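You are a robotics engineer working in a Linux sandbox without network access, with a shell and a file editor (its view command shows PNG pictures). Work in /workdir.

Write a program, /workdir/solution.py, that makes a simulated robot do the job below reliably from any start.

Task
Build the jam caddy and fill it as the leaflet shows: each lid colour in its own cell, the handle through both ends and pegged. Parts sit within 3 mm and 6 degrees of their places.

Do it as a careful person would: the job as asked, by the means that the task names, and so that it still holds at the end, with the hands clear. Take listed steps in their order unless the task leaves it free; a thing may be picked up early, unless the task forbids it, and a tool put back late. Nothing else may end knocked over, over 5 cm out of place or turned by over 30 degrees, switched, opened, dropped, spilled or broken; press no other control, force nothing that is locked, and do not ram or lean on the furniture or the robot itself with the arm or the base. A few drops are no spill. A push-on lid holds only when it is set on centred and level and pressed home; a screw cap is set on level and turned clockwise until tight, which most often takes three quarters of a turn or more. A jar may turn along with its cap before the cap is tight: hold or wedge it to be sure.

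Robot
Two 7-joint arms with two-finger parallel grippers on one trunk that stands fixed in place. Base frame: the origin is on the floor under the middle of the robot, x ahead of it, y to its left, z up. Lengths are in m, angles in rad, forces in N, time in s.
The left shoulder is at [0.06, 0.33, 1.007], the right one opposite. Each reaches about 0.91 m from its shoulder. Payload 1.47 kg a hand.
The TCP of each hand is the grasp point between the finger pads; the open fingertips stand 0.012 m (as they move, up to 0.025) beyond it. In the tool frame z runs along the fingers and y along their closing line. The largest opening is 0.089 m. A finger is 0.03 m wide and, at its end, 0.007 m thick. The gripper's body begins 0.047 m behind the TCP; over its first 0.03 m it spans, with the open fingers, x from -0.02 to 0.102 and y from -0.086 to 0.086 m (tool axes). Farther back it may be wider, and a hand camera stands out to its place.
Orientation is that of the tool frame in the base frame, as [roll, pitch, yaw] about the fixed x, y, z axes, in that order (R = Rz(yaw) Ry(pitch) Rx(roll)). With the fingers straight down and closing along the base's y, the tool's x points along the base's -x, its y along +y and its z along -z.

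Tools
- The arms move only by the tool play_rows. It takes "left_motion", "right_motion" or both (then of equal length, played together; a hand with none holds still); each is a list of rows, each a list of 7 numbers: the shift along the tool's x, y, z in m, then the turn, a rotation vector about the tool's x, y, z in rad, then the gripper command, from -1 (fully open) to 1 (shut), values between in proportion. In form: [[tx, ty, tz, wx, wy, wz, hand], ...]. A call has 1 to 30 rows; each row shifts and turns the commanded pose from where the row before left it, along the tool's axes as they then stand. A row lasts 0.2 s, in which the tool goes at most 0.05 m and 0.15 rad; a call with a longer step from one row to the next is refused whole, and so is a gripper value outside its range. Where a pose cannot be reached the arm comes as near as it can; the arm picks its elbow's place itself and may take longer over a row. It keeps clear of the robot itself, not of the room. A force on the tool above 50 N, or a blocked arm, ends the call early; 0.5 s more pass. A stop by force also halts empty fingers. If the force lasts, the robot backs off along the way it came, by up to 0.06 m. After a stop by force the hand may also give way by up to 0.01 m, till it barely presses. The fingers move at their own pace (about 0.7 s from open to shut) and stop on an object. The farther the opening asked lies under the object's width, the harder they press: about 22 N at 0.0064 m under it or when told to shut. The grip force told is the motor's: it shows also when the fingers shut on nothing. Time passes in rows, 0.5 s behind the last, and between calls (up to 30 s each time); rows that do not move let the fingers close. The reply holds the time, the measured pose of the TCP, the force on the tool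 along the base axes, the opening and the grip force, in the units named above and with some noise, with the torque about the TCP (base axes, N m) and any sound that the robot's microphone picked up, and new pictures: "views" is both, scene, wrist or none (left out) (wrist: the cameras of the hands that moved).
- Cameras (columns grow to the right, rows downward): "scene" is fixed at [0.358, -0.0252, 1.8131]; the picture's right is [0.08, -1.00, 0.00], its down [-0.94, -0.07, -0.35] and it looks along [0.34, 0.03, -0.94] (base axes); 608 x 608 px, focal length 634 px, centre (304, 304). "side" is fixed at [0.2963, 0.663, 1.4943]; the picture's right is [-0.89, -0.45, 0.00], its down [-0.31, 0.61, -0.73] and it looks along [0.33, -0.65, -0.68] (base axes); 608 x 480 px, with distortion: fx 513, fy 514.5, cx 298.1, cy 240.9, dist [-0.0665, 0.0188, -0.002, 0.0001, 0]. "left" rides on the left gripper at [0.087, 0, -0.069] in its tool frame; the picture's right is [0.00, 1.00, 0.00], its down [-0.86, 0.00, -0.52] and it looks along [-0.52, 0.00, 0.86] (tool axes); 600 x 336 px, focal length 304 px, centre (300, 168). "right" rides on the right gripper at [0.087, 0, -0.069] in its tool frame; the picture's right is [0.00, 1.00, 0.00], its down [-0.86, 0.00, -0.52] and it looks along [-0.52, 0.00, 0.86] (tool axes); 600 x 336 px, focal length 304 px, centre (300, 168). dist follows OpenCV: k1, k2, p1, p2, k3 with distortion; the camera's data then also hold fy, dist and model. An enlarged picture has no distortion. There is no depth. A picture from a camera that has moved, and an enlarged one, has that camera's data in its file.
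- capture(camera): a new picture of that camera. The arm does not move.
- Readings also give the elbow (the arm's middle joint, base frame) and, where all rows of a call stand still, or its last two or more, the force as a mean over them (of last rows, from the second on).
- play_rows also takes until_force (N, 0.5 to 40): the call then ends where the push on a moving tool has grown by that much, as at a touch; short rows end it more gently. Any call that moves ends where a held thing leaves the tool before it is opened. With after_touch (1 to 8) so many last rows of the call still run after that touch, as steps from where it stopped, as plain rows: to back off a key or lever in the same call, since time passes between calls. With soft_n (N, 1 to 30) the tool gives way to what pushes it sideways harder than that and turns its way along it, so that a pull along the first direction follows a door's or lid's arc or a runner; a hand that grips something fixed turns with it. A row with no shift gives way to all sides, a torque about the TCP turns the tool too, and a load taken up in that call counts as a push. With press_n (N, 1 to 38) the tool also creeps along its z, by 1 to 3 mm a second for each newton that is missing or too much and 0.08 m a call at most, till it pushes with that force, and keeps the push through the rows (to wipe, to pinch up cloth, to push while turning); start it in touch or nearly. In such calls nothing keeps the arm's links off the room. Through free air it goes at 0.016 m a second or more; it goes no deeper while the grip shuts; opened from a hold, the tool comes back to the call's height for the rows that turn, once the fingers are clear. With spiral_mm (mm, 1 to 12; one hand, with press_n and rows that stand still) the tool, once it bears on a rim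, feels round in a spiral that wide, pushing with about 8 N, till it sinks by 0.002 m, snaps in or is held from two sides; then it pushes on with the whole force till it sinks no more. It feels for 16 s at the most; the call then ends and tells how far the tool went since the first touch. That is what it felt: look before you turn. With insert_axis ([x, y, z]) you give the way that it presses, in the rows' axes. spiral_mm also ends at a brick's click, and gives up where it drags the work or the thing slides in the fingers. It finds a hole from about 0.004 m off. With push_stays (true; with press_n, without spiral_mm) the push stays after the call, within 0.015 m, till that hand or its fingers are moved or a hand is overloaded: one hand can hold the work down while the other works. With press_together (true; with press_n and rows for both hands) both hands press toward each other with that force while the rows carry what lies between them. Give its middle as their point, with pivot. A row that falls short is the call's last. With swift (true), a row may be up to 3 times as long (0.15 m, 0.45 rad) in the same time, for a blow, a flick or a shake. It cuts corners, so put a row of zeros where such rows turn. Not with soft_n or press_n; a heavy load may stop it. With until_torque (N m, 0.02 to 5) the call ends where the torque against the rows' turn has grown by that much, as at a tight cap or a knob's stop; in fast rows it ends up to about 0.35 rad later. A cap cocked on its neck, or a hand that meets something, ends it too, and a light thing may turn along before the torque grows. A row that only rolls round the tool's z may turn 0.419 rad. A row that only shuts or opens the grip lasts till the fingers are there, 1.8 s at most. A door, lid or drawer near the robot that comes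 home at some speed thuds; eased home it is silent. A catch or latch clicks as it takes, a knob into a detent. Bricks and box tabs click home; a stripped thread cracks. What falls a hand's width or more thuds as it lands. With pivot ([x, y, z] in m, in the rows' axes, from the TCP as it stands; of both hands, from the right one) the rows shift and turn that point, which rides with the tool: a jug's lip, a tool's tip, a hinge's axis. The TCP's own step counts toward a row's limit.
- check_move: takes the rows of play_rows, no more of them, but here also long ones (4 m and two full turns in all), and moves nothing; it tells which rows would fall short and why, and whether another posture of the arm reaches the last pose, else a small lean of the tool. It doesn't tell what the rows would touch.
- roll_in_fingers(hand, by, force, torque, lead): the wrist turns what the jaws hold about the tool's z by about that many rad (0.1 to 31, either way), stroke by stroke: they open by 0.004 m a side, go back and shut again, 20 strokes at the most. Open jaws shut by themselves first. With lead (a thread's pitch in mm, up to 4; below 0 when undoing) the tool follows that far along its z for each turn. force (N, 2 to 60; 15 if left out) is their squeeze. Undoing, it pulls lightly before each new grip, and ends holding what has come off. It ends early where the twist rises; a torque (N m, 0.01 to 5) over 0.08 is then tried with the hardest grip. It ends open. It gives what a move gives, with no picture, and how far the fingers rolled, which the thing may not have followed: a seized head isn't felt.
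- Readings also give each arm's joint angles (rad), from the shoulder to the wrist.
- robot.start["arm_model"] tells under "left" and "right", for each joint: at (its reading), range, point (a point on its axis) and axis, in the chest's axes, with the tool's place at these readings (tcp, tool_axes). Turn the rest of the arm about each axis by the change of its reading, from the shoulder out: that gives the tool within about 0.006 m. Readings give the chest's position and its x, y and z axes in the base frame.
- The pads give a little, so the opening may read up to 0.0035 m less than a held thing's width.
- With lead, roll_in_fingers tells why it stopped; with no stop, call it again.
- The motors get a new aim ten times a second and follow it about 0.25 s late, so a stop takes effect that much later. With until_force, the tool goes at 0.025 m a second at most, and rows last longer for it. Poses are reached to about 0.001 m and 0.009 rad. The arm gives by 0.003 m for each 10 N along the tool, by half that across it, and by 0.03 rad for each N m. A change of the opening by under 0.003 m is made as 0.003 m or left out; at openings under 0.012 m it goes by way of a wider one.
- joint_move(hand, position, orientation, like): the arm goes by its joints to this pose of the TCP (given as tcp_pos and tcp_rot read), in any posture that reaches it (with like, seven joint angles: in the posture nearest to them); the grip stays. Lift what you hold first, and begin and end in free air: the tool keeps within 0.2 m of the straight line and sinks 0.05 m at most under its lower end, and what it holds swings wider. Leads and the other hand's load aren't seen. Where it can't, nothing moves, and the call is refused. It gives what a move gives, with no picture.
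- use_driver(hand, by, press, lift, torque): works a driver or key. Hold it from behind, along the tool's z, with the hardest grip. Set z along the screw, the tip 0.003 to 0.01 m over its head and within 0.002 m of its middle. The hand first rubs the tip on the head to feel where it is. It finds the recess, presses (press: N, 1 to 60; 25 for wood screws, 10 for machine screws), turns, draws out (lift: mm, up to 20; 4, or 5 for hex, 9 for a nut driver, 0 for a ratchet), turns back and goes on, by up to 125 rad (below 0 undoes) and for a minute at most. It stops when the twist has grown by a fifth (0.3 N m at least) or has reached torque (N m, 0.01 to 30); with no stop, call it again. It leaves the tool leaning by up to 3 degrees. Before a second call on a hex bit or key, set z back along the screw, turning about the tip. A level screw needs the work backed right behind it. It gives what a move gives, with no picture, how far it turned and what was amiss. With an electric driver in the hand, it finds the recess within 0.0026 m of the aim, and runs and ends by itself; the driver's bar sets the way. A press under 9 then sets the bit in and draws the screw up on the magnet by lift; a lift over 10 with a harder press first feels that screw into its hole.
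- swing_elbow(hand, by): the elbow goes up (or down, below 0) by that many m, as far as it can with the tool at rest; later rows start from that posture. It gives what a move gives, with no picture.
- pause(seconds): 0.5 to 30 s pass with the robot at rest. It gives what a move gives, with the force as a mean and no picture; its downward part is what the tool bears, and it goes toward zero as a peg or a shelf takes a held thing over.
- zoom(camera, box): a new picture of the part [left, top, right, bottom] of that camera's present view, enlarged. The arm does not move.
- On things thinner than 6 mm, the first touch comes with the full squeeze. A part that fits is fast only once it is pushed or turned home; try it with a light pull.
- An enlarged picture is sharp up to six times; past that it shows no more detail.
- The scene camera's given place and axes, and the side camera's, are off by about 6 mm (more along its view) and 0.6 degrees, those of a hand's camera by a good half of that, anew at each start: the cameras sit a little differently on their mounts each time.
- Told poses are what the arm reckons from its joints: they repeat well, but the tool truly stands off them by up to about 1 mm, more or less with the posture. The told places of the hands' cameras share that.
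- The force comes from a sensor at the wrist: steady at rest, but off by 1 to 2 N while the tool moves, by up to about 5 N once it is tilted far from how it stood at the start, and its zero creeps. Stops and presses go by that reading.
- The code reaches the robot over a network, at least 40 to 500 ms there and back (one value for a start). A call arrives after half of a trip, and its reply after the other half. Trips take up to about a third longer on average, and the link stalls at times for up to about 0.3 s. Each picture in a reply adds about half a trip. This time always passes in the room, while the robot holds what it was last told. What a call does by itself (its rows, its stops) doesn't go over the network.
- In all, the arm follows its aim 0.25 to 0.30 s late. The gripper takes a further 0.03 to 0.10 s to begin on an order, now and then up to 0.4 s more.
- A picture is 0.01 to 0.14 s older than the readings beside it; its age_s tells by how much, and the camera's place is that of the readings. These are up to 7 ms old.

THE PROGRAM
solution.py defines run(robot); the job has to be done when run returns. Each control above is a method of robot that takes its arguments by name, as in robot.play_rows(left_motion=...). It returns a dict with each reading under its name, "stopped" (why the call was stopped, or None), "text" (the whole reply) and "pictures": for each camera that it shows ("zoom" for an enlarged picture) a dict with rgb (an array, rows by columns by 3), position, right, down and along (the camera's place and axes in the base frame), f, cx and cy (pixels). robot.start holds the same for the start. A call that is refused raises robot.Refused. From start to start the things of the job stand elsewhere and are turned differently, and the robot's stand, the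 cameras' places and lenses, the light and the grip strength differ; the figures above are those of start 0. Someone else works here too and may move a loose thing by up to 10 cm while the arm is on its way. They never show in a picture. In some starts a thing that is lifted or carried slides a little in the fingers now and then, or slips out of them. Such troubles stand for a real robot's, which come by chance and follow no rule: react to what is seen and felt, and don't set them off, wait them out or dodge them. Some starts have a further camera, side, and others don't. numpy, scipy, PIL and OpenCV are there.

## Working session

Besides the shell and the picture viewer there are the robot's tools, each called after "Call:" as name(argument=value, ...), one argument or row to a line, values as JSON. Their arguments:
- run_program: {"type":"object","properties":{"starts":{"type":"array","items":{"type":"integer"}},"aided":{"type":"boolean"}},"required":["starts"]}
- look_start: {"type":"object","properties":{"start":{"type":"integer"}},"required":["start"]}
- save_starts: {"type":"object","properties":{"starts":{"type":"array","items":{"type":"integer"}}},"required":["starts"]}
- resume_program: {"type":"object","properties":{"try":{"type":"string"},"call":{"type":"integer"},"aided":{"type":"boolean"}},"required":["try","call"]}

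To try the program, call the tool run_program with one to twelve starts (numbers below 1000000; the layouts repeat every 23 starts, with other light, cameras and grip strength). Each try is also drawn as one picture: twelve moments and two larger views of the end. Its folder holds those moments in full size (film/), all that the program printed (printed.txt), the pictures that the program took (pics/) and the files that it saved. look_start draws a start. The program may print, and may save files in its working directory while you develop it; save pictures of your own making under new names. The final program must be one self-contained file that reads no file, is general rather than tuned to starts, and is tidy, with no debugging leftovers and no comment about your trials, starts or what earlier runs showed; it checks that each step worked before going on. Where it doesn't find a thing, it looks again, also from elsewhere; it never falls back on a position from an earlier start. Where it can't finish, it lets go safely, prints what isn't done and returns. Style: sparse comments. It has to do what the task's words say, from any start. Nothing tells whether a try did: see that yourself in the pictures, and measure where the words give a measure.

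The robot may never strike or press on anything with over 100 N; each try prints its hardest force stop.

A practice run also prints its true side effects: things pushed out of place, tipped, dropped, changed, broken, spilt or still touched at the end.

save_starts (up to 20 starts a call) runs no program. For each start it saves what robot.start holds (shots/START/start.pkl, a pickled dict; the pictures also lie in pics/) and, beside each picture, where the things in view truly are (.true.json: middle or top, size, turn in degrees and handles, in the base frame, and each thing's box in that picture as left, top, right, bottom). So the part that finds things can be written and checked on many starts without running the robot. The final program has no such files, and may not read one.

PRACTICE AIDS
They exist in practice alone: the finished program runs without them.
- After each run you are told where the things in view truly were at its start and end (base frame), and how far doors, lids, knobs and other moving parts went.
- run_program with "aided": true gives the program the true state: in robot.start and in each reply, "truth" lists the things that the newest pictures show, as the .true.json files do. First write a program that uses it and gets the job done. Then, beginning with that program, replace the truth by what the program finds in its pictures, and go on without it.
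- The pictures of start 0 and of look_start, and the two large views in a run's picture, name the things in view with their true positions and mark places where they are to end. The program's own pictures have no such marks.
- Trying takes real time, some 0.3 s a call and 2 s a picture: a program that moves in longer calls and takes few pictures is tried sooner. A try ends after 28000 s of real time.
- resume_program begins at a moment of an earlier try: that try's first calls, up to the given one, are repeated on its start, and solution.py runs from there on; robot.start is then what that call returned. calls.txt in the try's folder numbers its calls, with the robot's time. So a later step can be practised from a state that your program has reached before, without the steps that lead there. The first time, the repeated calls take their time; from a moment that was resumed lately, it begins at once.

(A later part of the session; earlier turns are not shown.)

```bash
cd /workdir && ls && cat dev/options.json; wc src/*.py
```

```text
build.sh
dev
fit001.pkl
keep
pics
runs
shots
solution.py
src
start0
{"skip":[0,1,2,3,4,5,6,7,8,9,10],"again":1}
   267   1528  11188 src/1_geometry.py
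   341   2304  17890 src/2_vision.py
   209   1130   9450 src/3_arm.py
   191   1479  10845 src/4_world.py
   816   4705  41250 src/5_job.py
   178   1154  10268 src/9_dev.py
  2002  12300 100891 total
```

```bash
cd /workdir && cat src/5_job.py
```

```text
# ---------------------------------------------------------------- grasps

# Width between the pads, then the choices: fingertip height, offset along the thing, lean of the hand.
GRASPS = {
    "slat": (6.8, (15,), (0,), (25, 20, 15, 30)),
    "long divider": (11.8, (15,), (0, -8), (20, 15, 25)),
    "short divider": (5.8, (15,), (31, 27, 35), (20, 15, 25)),
    "jar": (45.0, (43, 46, 48), (0,), (10, 0, 20)),
    "handle": (16.0, (-2, 2), (95,), (10, 0, 20)),
    "peg": (14.0, (24, 26), (0, 6, 11), (20, 10, 30)),
}
TOP, FLANK, BOTTOM = 0, 1, 2


def grasp(width, height, offset, lean):
    """The tool's pose in the axes of a thing that it pinches across x."""
    height += 15.5 * np.sin(np.radians(abs(lean)))
    return shift(0, offset, height) @ tool(90, lean) @ shift(z=-tip_reach(width))


def grasps(kind, side):
    """The width and the tool's pose, in the thing's axes, of each grasp from that side of it."""
    if side == TOP:
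        width, *choices = GRASPS[kind]
        return [(width, grasp(width, *choice)) for choice in itertools.product(*choices)]
    if kind in ROUND:
        width, height, depth = (46.0, 19, 10) if kind == "jar" else (6.0, 3, 3)
        return [(width, shift(z=height) @ tool(90, s * 90 * side + lean) @ shift(z=depth - tip_reach(width)))
                for lean in (0, 12, -12) for s in BOTH]
    thick, length, high = np.ptp(SHAPES[kind].corners, axis=0)
    width, depth = (high, thick) if side == FLANK else (thick, high)
    return [(width, shift(z=high / 2) @ turn(y=s * 90 * side) @ grasp(width, max(1 - depth / 2, -8), offset, lean))
            for offset in (length / 2 - 17, 17 - length / 2, 0) for lean in (0, 10) for s in BOTH]


def spins(kind):
    """The turns that leave a thing looking the same."""
    return [turn(z=a) for a in range(0, 360, 15 if kind in ROUND else 180)]


def cheapest(options):
    return min(options, key=lambda option: option[0], default=(np.inf,))


# ---------------------------------------------------------------- the job

# Heights over its goal: where a thing is aimed from, and where it meets a rim.
RIMS = {"slat": (42, 38), "long divider": (42, 38), "short divider": (38, 34, NOTCH_Z), "jar": (44, 36), "peg": (34, 21)}
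# How far short of its goal a thing is first let go.
SHORT = {"handle": (0, -18, 0), "peg": (0, 0, 10)}
NUDGES = ((1, 0), (-1, 0), (0, 1), (0, -1), (1, 1), (-1, -1), (-1, 1), (1, -1), (2, 0), (-2, 0), (0, 2), (0, -2))
# The six ranges over which a thing may have slid: in the fingers, and in the caddy.
SLIDES = (0, span(21, 1.5), span(14, 2), span(14, 2), 0, 0)
PLAY = {"handle": (0, span(14, 1), 0, 0, 0, 0), "peg": (span(8, 2), span(8, 2), np.arange(0, 15, 1.5), 0, 0, 0)}
# The two directions in which the nudges go.
LEVEL, UPRIGHT, SIDEWAYS = np.array([((1, 0, 0), (0, 1, 0)), ((1, 0, 0), (0, 0, 1)), ((0, 1, 0), (0, 0.5, 0))])
TRAVEL_Z = BOARD_Z + PEAK + 25
WORKPLACE = (-180, 0, 0)
USELESS, IN_PLACE = 9.0, 4.0


class Job:
    def __init__(self, robot):
        self.rig = Rig(robot)
        self.hands = self.left, self.right = tuple(self.rig.hands.values())
        self.world, self.racks, self.parts, self.done = [], {}, [], []
        self.board = self.frame = None
        self.earlier = 3 * [None]

    def other(self, hand):
        return self.right if hand is self.left else self.left

    def nearest_hand(self, point):
        return self.left if point[1] > self.frame.pose[1, 3] else self.right

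    def place(self, thing):
        if thing.parent is None:
            return thing.pose
        if isinstance(thing.parent, str):
            return self.rig.hands[thing.parent].pose @ thing.pose
        return self.place(thing.parent) @ thing.pose

    def attach(self, thing, parent):
        pose = self.place(thing)
        thing.pose, thing.parent = inv(self.place(parent)) @ pose if parent else pose, parent

    def lose(self, thing):
        self.attach(thing, None)
        self.world.remove(thing)

    def misfit(self, thing):
        """How far a thing is from its goal, and the spin that brings its axes round to the goal's."""
        off = inv(self.place(thing.base) @ thing.goal) @ self.place(thing)
        spin = turn(z=-(heading(off) if thing.kind in ROUND else 180 * round(heading(off) / 180)))
        return apart(thing.shape, off @ spin, np.eye(4)), spin

    # ------------------------------------------------------------ planning

    def clearance(self, shape, T, thing=None):
        """The room round a shape at T. The board's height is well known, so it may come closer."""
        return min(gap(shape, T, SURROUNDINGS, self.board.pose),
                   *(gap(shape, T, o.shape, self.place(o)) + 3 * (o is self.board) for o in self.world if o is not thing))

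    def strain(self, hand, T, opening, thing=None):
        """How awkward a pose of the hand is, by reach, wrist, slant, nearness to the wall and clearance."""
        spare, outward = hand.spare_reach(T), -apply(inv(self.board.pose) @ T, (0, 0, -WRIST_BACK))[1]
        cost = sum(max(0, excess) ** 2 for excess in (
            (45 - spare) / 14, (14 - spare) / 2, (abs(hand.wrist_turn(T)) - 95) / 24,
            (abs(heading(T) % 360 - 180) - 140) / 8, (30 - hand.wrist_bend(T)) / 5, (134 - tilt(T)) / 3.5,
            (outward - 400) / 18))
        if cost < USELESS:
            cost += (max(0, 5 - self.clearance(hand_at(opening), T, thing)) / 1.6) ** 2
        return cost

    def post(self, hand, thing):
        """Where the hand's camera sees the other hand set the thing in."""
        if thing.kind == "peg":
            end = apply(self.frame.pose, (0, thing.goal[1, 3], PEAK))
            return camera_at(end + (-30, 240 * hand.sign, 150), end - 20 * UP, -85 * hand.sign)
        aside = hand.sign * (70 if thing.kind == "short divider" else np.clip(1.4 * thing.goal[1, 3] * hand.sign, 0, 140))
        middle = self.frame.pose[:3, 3]
        return camera_at(middle + (-140, 210 * hand.sign + aside, 275), middle + (0, aside / 2, 60), -70 * hand.sign)

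    def ending(self, hand, thing, width, H):
        """The strain of setting the thing in with this grasp, its goal spun to suit, and the tool there."""
        options, post = [], self.post(self.other(hand), thing)
        for goal in (thing.goal @ spin for spin in spins(thing.kind)):
            T = self.place(thing.base) @ shift(*SHORT.get(thing.kind, (0, 0, 0))) @ goal @ H
            cost = self.strain(hand, T, width + 8, thing)
            if thing.kind == "handle" and (hand is self.left or (goal @ H)[1, 3] > -80):
                cost = np.inf
            if thing.kind == "peg":  # It can tip between the pads, so it is best watched along their closing line.
                cost += (3 - 3 * abs(T[1, 1])) ** 2
            if cost < USELESS:
                room = min(gap(hand_at(OPEN), raised(T, z), hand_at(OPEN), post) for z in (50, 110))
                cost += (max(0, 25 - room) / 8) ** 2
            options.append((cost, goal, T))
        return cheapest(options)

    def choose(self, thing):
        """Hand, width, tool and thing in tool for the easiest pick, if possible one that suits the goal too."""
        hands = sorted(self.hands, key=lambda hand: -hand.sign * (thing.pose[1, 3] - self.frame.pose[1, 3]))
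        rolls = (0,) if thing.kind in ROUND else (0, 5, -5)
        for (side, direct), hand in itertools.product(((TOP, 1), (TOP, 0), (FLANK, 0), (BOTTOM, 0)), hands):
            options = []
            for rank, (width, H) in enumerate(grasps(thing.kind, side)):
                end, _, liked = self.ending(hand, thing, width, H) if direct else (0, None, tool(180))
                if end < USELESS:
                    cost, T = cheapest(
                        (self.strain(hand, T, width + 16, thing) + abs(roll) / 4 + 1 - T[:3, 2] @ liked[:3, 2]
                         + abs(heading(T) % 360 - heading(liked) % 360) / 300, T)
                        for spin in spins(thing.kind) for roll in rolls
                        for T in [thing.pose @ spin @ shift(z=6) @ turn(y=roll) @ shift(z=-6) @ H])
                    if cost < USELESS - 1:
                        options.append((max(cost, end) + 0.3 * min(cost, end) + 0.05 * rank, hand, width, T, inv(H)))
                    if cheapest(options)[0] < 0.6:
                        break
            cost, *best = cheapest(options)
            if cost < USELESS + 2:
                return best
        return None

    def choose_anyhow(self, thing):
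        """Hand, width, tool and thing in tool for a pinch from above, however askew or far off the thing lies."""
        x, y, _ = thing.pose[:3, 2 if thing.kind in ROUND else 1]
        axes = shift(*apply(thing.pose, thing.shape.middle)) @ turn(z=np.degrees(np.arctan2(-x, y)))
        options, skin = [], apply(inv(axes) @ thing.pose, thing.shape.skin)
        for offset, spin, roll, lean in itertools.product(span(skin[:, 1].max() + 4, 8), range(0, 360, 90),
                                                          (0, 15, -15), span(40, 20)):
            centre = shift(y=offset) @ turn(z=spin)
            near = apply(inv(centre), skin)
            near = near[np.abs(near[:, 1]) < 15]
            for height in np.arange(near[:, 2].min() + 1, near[:, 2].mean(), 5) if len(near) else ():
                tip = centre @ shift(z=height + 15.5 * np.sin(np.radians(abs(lean))) + abs(roll) / 3)
                tip = tip @ turn(y=roll) @ tool(90, lean)
                P = apply(inv(tip), skin)
                within = P[(np.abs(P[:, 0]) < 13) & (P[:, 2] < -2.5), 1]
                touched = P[(np.abs(P[:, 0]) < 18) & (P[:, 2] < 2), 1]
                if len(within) and np.ptp(touched) - 2 < np.ptp(within) < 65:
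                    width, middle = np.ptp(within), (within.min() + within.max()) / 2
                    cost = (abs(offset) / 30 + (height - near[:, 2].min()) / 5 + (lean / 30) ** 2 + abs(roll) / 8
                            + spin % 180 / 45)
                    options += [(cost + abs(aside) / 8, width, axes @ tip @ shift(0, middle + aside, -tip_reach(width)))
                                for aside in span(4, 4)]
        best = (USELESS + 6,)
        for (cost, width, T), hand in itertools.product(sorted(options, key=lambda option: option[0]), self.hands):
            if cost < best[0]:
                best = cheapest([best, (cost + self.strain(hand, T, width + 12), hand, width, T, inv(T) @ thing.pose)])
        if len(best) == 1:
            raise Trouble(f"there is no way to take the {thing.name}")
        return best[1:]

    def meeting(self, giver, thing):
        """Where the held thing is to be for the other hand to take it, and that hand's width and grasp."""
        taker, S, options = self.other(giver), inv(thing.pose), []
        middle = shift(self.frame.pose[0, 3], self.frame.pose[1, 3], TRAVEL_Z + 70)
        for side in (TOP, FLANK):
            for width, plain in grasps(thing.kind, side):
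                end = min(self.ending(taker, thing, width, plain)[0], 20) if side == TOP else 40
                for H in (spin @ plain for spin in spins(thing.kind)):
                    up = -S[:3, 2] - H[:3, 2]
                    room = min(gap(hand_at(giver.opening + 12), S @ shift(z=-a), hand_at(width + 16), H @ shift(z=-b))
                               for a, b in ((0, 0), (0, 35), (35, 0))) if norm(up) > 1.1 else 0
                    if room > 3:
                        ahead = unit(np.cross(H[:3, 2] - S[:3, 2] + (S - H)[:3, 3] / 300, up)) * giver.sign
                        axes = np.eye(4)
                        axes[:3, :3] = ahead, np.cross(unit(up), ahead), unit(up)
                        for angle in span(45, 15):
                            M = middle @ turn(z=angle) @ axes @ shift(*-(S + H)[:3, 3] / 2)
                            cost = max(self.strain(h, M @ G, width, thing) for h, G in ((giver, S), (taker, H)))
                            if cost < USELESS:
                                options.append((cost + end + (angle / 25) ** 2 + 20 / room, M, width, H))
        return cheapest(options)[1:]

    # ------------------------------------------------------------ moving

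    def on_own_side(self, hand, T):
        return hand.sign * (T[1, 3] - self.frame.pose[1, 3]) > 100

    def above(self, hand, T):
        body = [hand_at(0).corners, hand_at(OPEN).corners]
        if hand.load:
            body.append(apply(hand.load.pose, hand.load.shape.corners))
        return hand.within_reach(raised(T, max(0.0, TRAVEL_Z - apply(T, np.vstack(body))[:, 2].min())))

    def roomy(self, hand, T):
        """Whether the hand can come down to T without feeling its way."""
        return tilt(T) > 148 and self.clearance(hand_at(hand.opening), T, hand.load) > 10

    def travel(self, hand, T):
        """Go to T over the top of everything."""
        hand.tuck()
        if apart(hand_at(0), hand.pose, T) < 25:
            hand.move(T)
        else:
            start, stride = self.above(hand, hand.aim), 30 if hand.load else 45
            across = [self.above(hand, S) for S in steps_between(start, self.above(hand, T), 0.9 * stride)]
            if self.roomy(hand, T) or across[-1][2, 3] < T[2, 3] + 5:
                hand.move(start, *across, T, stride=stride)
            elif hand.move(start, *across, stride=stride):
                hand.move(T, guard=8)
            hand.tuck()
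        if norm((hand.pose - T)[:3, 3]) > 15:
            raise Trouble(f"the {hand.side} hand does not get where it is sent")
        hand.aim = shift(*(hand.pose - hand.aim)[:3, 3]) @ hand.aim

    def park(self, hand):
        """Take the hand out of the way, and what it holds to a place over the board."""
        T = shift(400, 150 * hand.sign, 850) @ tool(180 - 90 * hand.sign)
        if hand.load:
            place = apply(self.board.pose, (-170, 230 * hand.sign, 0)) - hand.aim[:3, 3]
            self.travel(hand, self.above(hand, shift(*place) @ hand.aim))
        elif apart(hand_at(0), hand.pose, T) > 20:
            if hand.pose[0, 3] > 500 and abs(hand.joints[6]) < 2.3:
                self.travel(hand, self.above(hand, T))
            elif hand.pose[0, 3] > 500:
                hand.move(raised(hand.aim, max(0.0, 980 - hand.aim[2, 3])), guard=10)
                hand.repose(raised(T, 130))
            if not hand.repose(T):
                self.travel(hand, T)

    def watch(self, hand, thing):
        T = self.post(hand, thing)
        if apart(hand_at(0), hand.pose, T) > 20:
            self.travel(hand, T)

    # ------------------------------------------------------------ seeing

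    def thirds(self):
        """Overlapping pictures of the table, with both hands out of them."""
        for hand in self.hands:
            self.park(hand)
        return [self.rig.look("scene", apply(self.board.pose, box(-280, 80, y - 260, y + 260, 0, 40)))
                for y in span(260, 260)]

    def circle(self, hand, point, sides=4):
        """Pictures of a point from several sides."""
        views = []
        for yaw, lean, distance in ((90, 42, 270), (100, 0, 230), (180, 20, 200), (255, 10, 230))[:sides]:
< truncated lines 280-487 >
...]
        views.append(self.rig.look("scene", apply(M, thing.shape.corners)))
        seen = scan(views, thing, self.world, span(6, 1.5), span(12, 1.5), span(6, 1.5), 0, 0, 0)
        settle(views, thing, self.world, [(thing.pose, COARSE), (seen, FINE)], 6 * (2,))
        T = self.place(thing) @ H
        taker.move(T @ shift(z=-45))
        if not (taker.move(T, guard=4) and taker.pinch(width)):
            taker.move(T @ shift(z=-90))
            self.park(taker)
            raise Trouble(f"the {thing.name} does not pass to the other hand")
        giver.load = None
        taker.hold(thing, inv(H))
        giver.grip(giver.opening + 12)
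        giver.move(giver.aim @ shift(z=-90), stride=15)
        self.park(giver)
        giver.grip(OPEN)
        return taker

    def fetch(self, thing):
        """Get the thing into a hand that can set it in. Returns the hand and the goal, spun to suit."""
        hand = self.rig.hands.get(thing.parent) or self.take(thing)
        for _ in range(4):
            cost, goal, _ = self.ending(hand, thing, hand.width, inv(thing.pose))
            if cost < USELESS + 5:
                if not self.on_own_side(hand, hand.pose):
                    self.park(hand)
                self.watch(self.other(hand), thing)
                return hand, goal
            meeting = self.meeting(hand, thing)
            if not meeting:
                break
            hand = self.hand_over(hand, thing, *meeting)
        self.set_down(hand)
        raise Trouble(f"the {thing.name} is not the right way up")

    # ------------------------------------------------------------ setting in

    def line_up(self, hand, thing, where, way=-UP, point=(0, 0, 0)):
        """Look and correct until the held thing stands at where(), judged at that point of it."""
        for _ in range(3):
            self.inspect(hand, thing)
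            off = apart(thing.shape, self.place(thing), where())
            if off > 2.5 and not hand.move(where() @ inv(thing.pose), guard=5):
                hand.step(-6 * way)
                continue
            hand.trim(where() @ inv(thing.pose), apply(thing.pose, point), way)
            if off < 4:
                break

    def ease(self, hand, way, lead, across):
        """Feel the held thing past a rim that lies lead ahead; where it catches, try beside."""
        calm, origin, aimed = hand.feel(), hand.pose[:3, 3], hand.aim[:3, 3]
        nudges, depth, clear = iter(NUDGES), lead + 2, 0
        while clear < 2:
            arrived = hand.step(way * round(depth - (hand.aim[:3, 3] - aimed) @ way), stride=3, guard=3, rest=3)
            push = (calm - hand.force) @ way if arrived else np.inf
            if push < 0.7:
                clear, depth = clear + 1, depth + 2
                continue
            nudge = next(nudges, None)
            if nudge is None:
                return False
            back = hand.aim if push < 1.5 else shift(*(-2 * way)) @ hand.aim
            aside = (origin + nudge @ across - hand.pose[:3, 3]) * across.any(0)
            hand.move(back, shift(*aside) @ back)
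            clear = -1
        return True

    def seat(self, hand, thing, goal):
        """Lower the held thing into its place. The long divider passes between the ends askew."""
        entry, *rims = RIMS[thing.kind]
        last, swing = SHORT.get(thing.kind, (0, 0, 0))[2], 22 * (thing.kind == "long divider")

        def over(height, angle=0.0):
            return self.place(thing.base) @ raised(goal, height) @ turn(z=angle)

        def level():
            return (inv(over(0)) @ self.place(thing))[2, 3]

        self.travel(hand, self.above(hand, over(entry, swing) @ inv(thing.pose)))
        self.inspect(hand, thing)
        hand.move(over(110 if swing else entry + 20, swing) @ inv(thing.pose))
        hand.move(over(entry + 1, swing) @ inv(thing.pose), guard=5)
        if swing:
            self.inspect(hand, thing)
            hand.move(over(entry + 1) @ inv(thing.pose), guard=5)
        for _ in range(2):
            self.line_up(hand, thing, lambda: over(entry))
            if all(self.ease(hand, -UP, round(level() - rim), SIDEWAYS if rim == NOTCH_Z else LEVEL) for rim in rims):
                if thing.kind == "peg":
                    self.centre_handle(hand, thing.base)
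                hand.step(UP * (last - level() - (0 if last else 3)), stride=10, guard=3 if last else 6)
                if level() < last + 2.5:
                    return
            hand.step(UP * (entry + 3 - level()), stride=10)
        raise Trouble(f"the {thing.name} does not go in")

    def centre_handle(self, hand, bar):
        """Draw the handle along by the peg that has entered it, so that the peg's head clears the end."""
        off, before = (inv(self.frame.pose) @ self.place(bar))[1, 3], hand.pose
        if abs(off) > 0.6:
            hand.step(self.frame.pose[:3, 1] * -round(off), stride=2, guard=4)
            bar.pose = shift(y=(hand.pose - before)[:3, 3] @ self.frame.pose[:3, 1]) @ bar.pose

    def release(self, hand, parent):
        thing, hand.load = hand.load, None
        self.attach(thing, parent)
        hand.grip(hand.opening + 8)
        hand.move(hand.within_reach(withdrawn(hand.aim, 50)), stride=15)
        hand.grip(OPEN)

    def thread(self, bar):
        """Pass the handle through both ends from the right. Returns the hand."""
        hand, goal = self.right, bar.goal

        def short_by(distance):
            return self.frame.pose @ shift(y=-distance) @ goal

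        def to_go():
            return -(inv(self.frame.pose) @ self.place(bar))[1, 3]

        def push(distance, **options):
            return hand.step(self.frame.pose[:3, 1] * distance, stride=5, **options)

        hole = apply(inv(self.place(bar)) @ self.frame.pose, (0, -GABLE_OUT, HOLE_Z)) - bar.shape.middle
        if hand.load or norm(hole[::2]) > 6 or abs(hole[1]) > 119:
            hand, goal = self.fetch(bar)
            self.travel(hand, short_by(119 + GABLE_OUT + 25) @ inv(bar.pose))
            self.inspect(hand, bar)
        else:
            bar.pose = bar.pose @ self.misfit(bar)[1]
            self.take_end(bar)
            hand.move(short_by(to_go()) @ inv(bar.pose), guard=8)
        tip = apply(inv(goal), (0, 119, HOLE_Z))
        try:
            for face in (119 + GABLE_OUT, 119 - GABLE_IN):
                for attempt in range(4):
                    if to_go() < face - 3:
                        break
                    if attempt == 3:
                        raise Trouble("the handle does not go through")
                    hand.move(short_by(face + 6) @ inv(bar.pose), stride=10, guard=8)
                    self.line_up(hand, bar, lambda: short_by(face + 4), self.frame.pose[:3, 1], tip)
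                    if self.ease(hand, self.frame.pose[:3, 1], round(to_go() - face + 2), UPRIGHT):
                        break
                    push(to_go() - face - 6)
        except Trouble:
            if hand.load:
                push(to_go() - 119 - GABLE_OUT - 15, guard=10)
            raise
        room = -GABLE_OUT - 20 - apply(inv(self.frame.pose) @ hand.pose, (0, 0, tip_reach(16)))[1]
        if room < to_go():
            push(room, guard=8)
            self.release(hand, self.frame)
            self.take_end(bar)
        try:
            for _ in range(4):
                push(round(to_go()), guard=10)
                self.inspect(hand, bar)
                if abs(to_go()) < 0.7:
                    break
        finally:
            if hand.load:
                self.release(hand, self.frame)
        return hand

    def take_end(self, bar):
        """Pinch the right end of the handle where it stands out of the frame."""
        hand, too_far = self.right, max(0.0, (inv(self.frame.pose) @ self.place(bar))[1, 3])
        self.watch(self.left, bar)
        T = self.place(bar) @ self.misfit(bar)[1] @ turn(z=180) @ grasp(16.0, -2, 115 + too_far, 10)
        self.travel(hand, raised(T, 40))
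        hand.grip(30)
        if not (hand.move(T, guard=6) and hand.pinch(16.0)):
            raise Trouble("the handle's end is not between the fingers")
        hand.hold(bar, inv(hand.pose) @ self.place(bar))

    def confirm(self, hand, thing):
        """See that a thing sits at its goal, and count it as done."""
        self.inspect(hand, thing)
        if self.misfit(thing)[0] > IN_PLACE:
            if thing.kind in PLAY:
                self.attach(thing, None)
            raise Trouble(f"the {thing.name} does not sit in its place")
        self.accept(thing)

    def accept(self, thing):
        thing.pose = thing.pose @ self.misfit(thing)[1]
        self.attach(thing, thing.base)
        self.done.append(thing)

    def set_in(self, thing):
        """Bring a part to its goal from wherever it is."""
        if thing.kind == "peg" and self.misfit(thing.base)[0] > IN_PLACE and not self.right.load:
            self.thread(thing.base)
        if thing not in self.world:
            self.locate(thing)
        if thing.parent is None and self.misfit(thing)[0] < IN_PLACE:
            return self.accept(thing)
        if thing.kind == "handle":
            hand = self.thread(thing)
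        else:
            hand, goal = self.fetch(thing)
            self.seat(hand, thing, goal)
            self.release(hand, thing.base)
            if thing.kind == "peg":  # It drops the last of the way.
                thing.pose = goal
        self.watch(self.other(hand), thing)
        self.confirm(hand, thing)

    def review(self, peg):
        """Look at a peg once more, from outside, and set it in again if it has been disturbed."""
        if peg not in self.done:
            return self.set_in(peg)
        for hand, its_peg in zip(self.hands, self.parts[-2:]):
            self.watch(hand, its_peg)
        self.done.remove(peg)
        self.confirm(self.nearest_hand(self.place(peg)[:3, 3]), peg)

    # ------------------------------------------------------------ the whole

    def prepare(self):
        """Find everything, fetch the frame, and list the parts with their goals in the leaflet's order."""
        self.survey()
        plan = self.read_leaflet()
        for hand in self.hands:
            self.calibrate(hand, 1)
        self.draw_frame_near()
        for hand in sorted(self.hands, key=lambda hand: -hand.pose[0, 3]):
            self.calibrate(hand, 4)
        self.calibrate_scene()
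        self.draw_frame_near()
        things, parts = self.find_parts(), []

        def add(name, base, goal):
            thing = next(t for t in things if t.name == name and t not in parts)
            thing.base, thing.goal = base, goal
            parts.append(thing)
            return thing

        for side in BOTH:
            add("slat", self.frame, shift(side * SLAT_X, 0, FLOOR))
        spine = add("long divider", self.frame, shift(z=FLOOR))
        for side in BOTH:
            add("short divider", spine, shift(y=-side * NOTCH_Y) @ turn(z=90))
        for (row, column), colour in plan.items():
            add(f"{colour} jar", self.frame, shift((2 * row - 1) * CELL_X, (column - 1) * CELL_Y, FLOOR))
        bar = add("handle", self.frame, shift(z=HOLE_Z - 8))
        for side in BOTH:
            add("peg", bar, shift(0, side * PEG_Y, 16 - PEG_SHAFT))
        self.parts = parts

    def clear_hands(self):
        """Note what has fallen, and take both hands up and out of the way."""
        for thing in [t for t in self.world if t.parent and t not in (*self.done, self.left.load, self.right.load)]:
            self.lose(thing)
        for hand in sorted(self.hands, key=lambda hand: hand.pose[2, 3]):
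            if not hand.load:
                hand.grip(max(hand.opening + 8, 20))
            if hand.pose[0, 3] > 500 and not hand.move(self.above(hand, hand.aim), guard=10):
                raise Trouble(f"the {hand.side} hand does not come free")
            self.park(hand)
            if not hand.load:
                hand.grip(OPEN)

    def set_down(self, hand):
        """Put what the hand holds on a free spot of the board, where it is left to settle as it will."""
        thing, options = hand.load, []
        corners = apply(self.place(thing), thing.shape.corners)
        from_foot = shift(*-corners.mean(0)[:2], -corners[:, 2].min()) @ hand.pose
        others = [(o.shape, self.place(o)) for o in self.world if o not in (thing, self.board)]
        for x, y, yaw in itertools.product(range(-220, 0, 20), range(-420, 421, 20), (90, 135, 180, 225, 270)):
            T = self.board.pose @ shift(x, y) @ turn(z=yaw - heading(from_foot)) @ from_foot
            placed = T @ thing.pose
            if hand.spare_reach(T) > 30 and apply(inv(self.board.pose) @ placed, thing.shape.corners)[:, 0].min() > -245:
                crowding = sum(30 - gap(thing.shape, placed, *other) for other in others)
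                stretch = max(0, 50 - hand.spare_reach(shift(*T[:3, 3]) @ POINT_DOWN))
                options.append((crowding / 4 + stretch / 10 + abs(y - 200 * hand.sign) / 200, T))
        _, T = cheapest((cost + self.strain(hand, raised(T, 5), hand.opening + 8, thing), T)
                        for cost, T in sorted(options, key=lambda option: option[0])[:150])
        self.park(self.other(hand))
        self.travel(hand, raised(T, 40))
        hand.move(raised(T, -25), guard=4)
        self.release(hand, None)
        self.lose(thing)

    def insist(self, step, *arguments):
        for attempts_left in range(5, -1, -1):
            try:
                if attempts_left < 5:
                    self.clear_hands()
                    if self.parts:
                        self.check_frame()
                return step(*arguments)
            except Trouble as trouble:
                if not attempts_left:
                    raise
                print(f"Trying again: {trouble}.")

    def finish(self):
        """Leave nothing in the hands, and the hands clear."""
        for hand in self.hands:
            try:
                if hand.load:
                    self.clear_hands()
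                    self.set_down(hand)
            except Trouble:
                if hand.load:
                    self.release(hand, None)
        self.clear_hands()

    def run(self):
        try:
            self.insist(self.prepare)
            for part in self.parts:
                self.insist(self.set_in, part)
            for peg in self.parts[-2:]:
                self.insist(self.review, peg)
            print("The caddy is built and filled.")
        except Exception as error:
            names = [part.name for part in self.parts if part not in self.done] or ["every part"]
            print(f"Not done, because {error}. Still to be set in: {', '.join(names)}.")
        try:
            self.finish()
        except Trouble as trouble:
            print(f"The hands are not clear: {trouble}.")


def run(robot):
    Job(robot).run()
```

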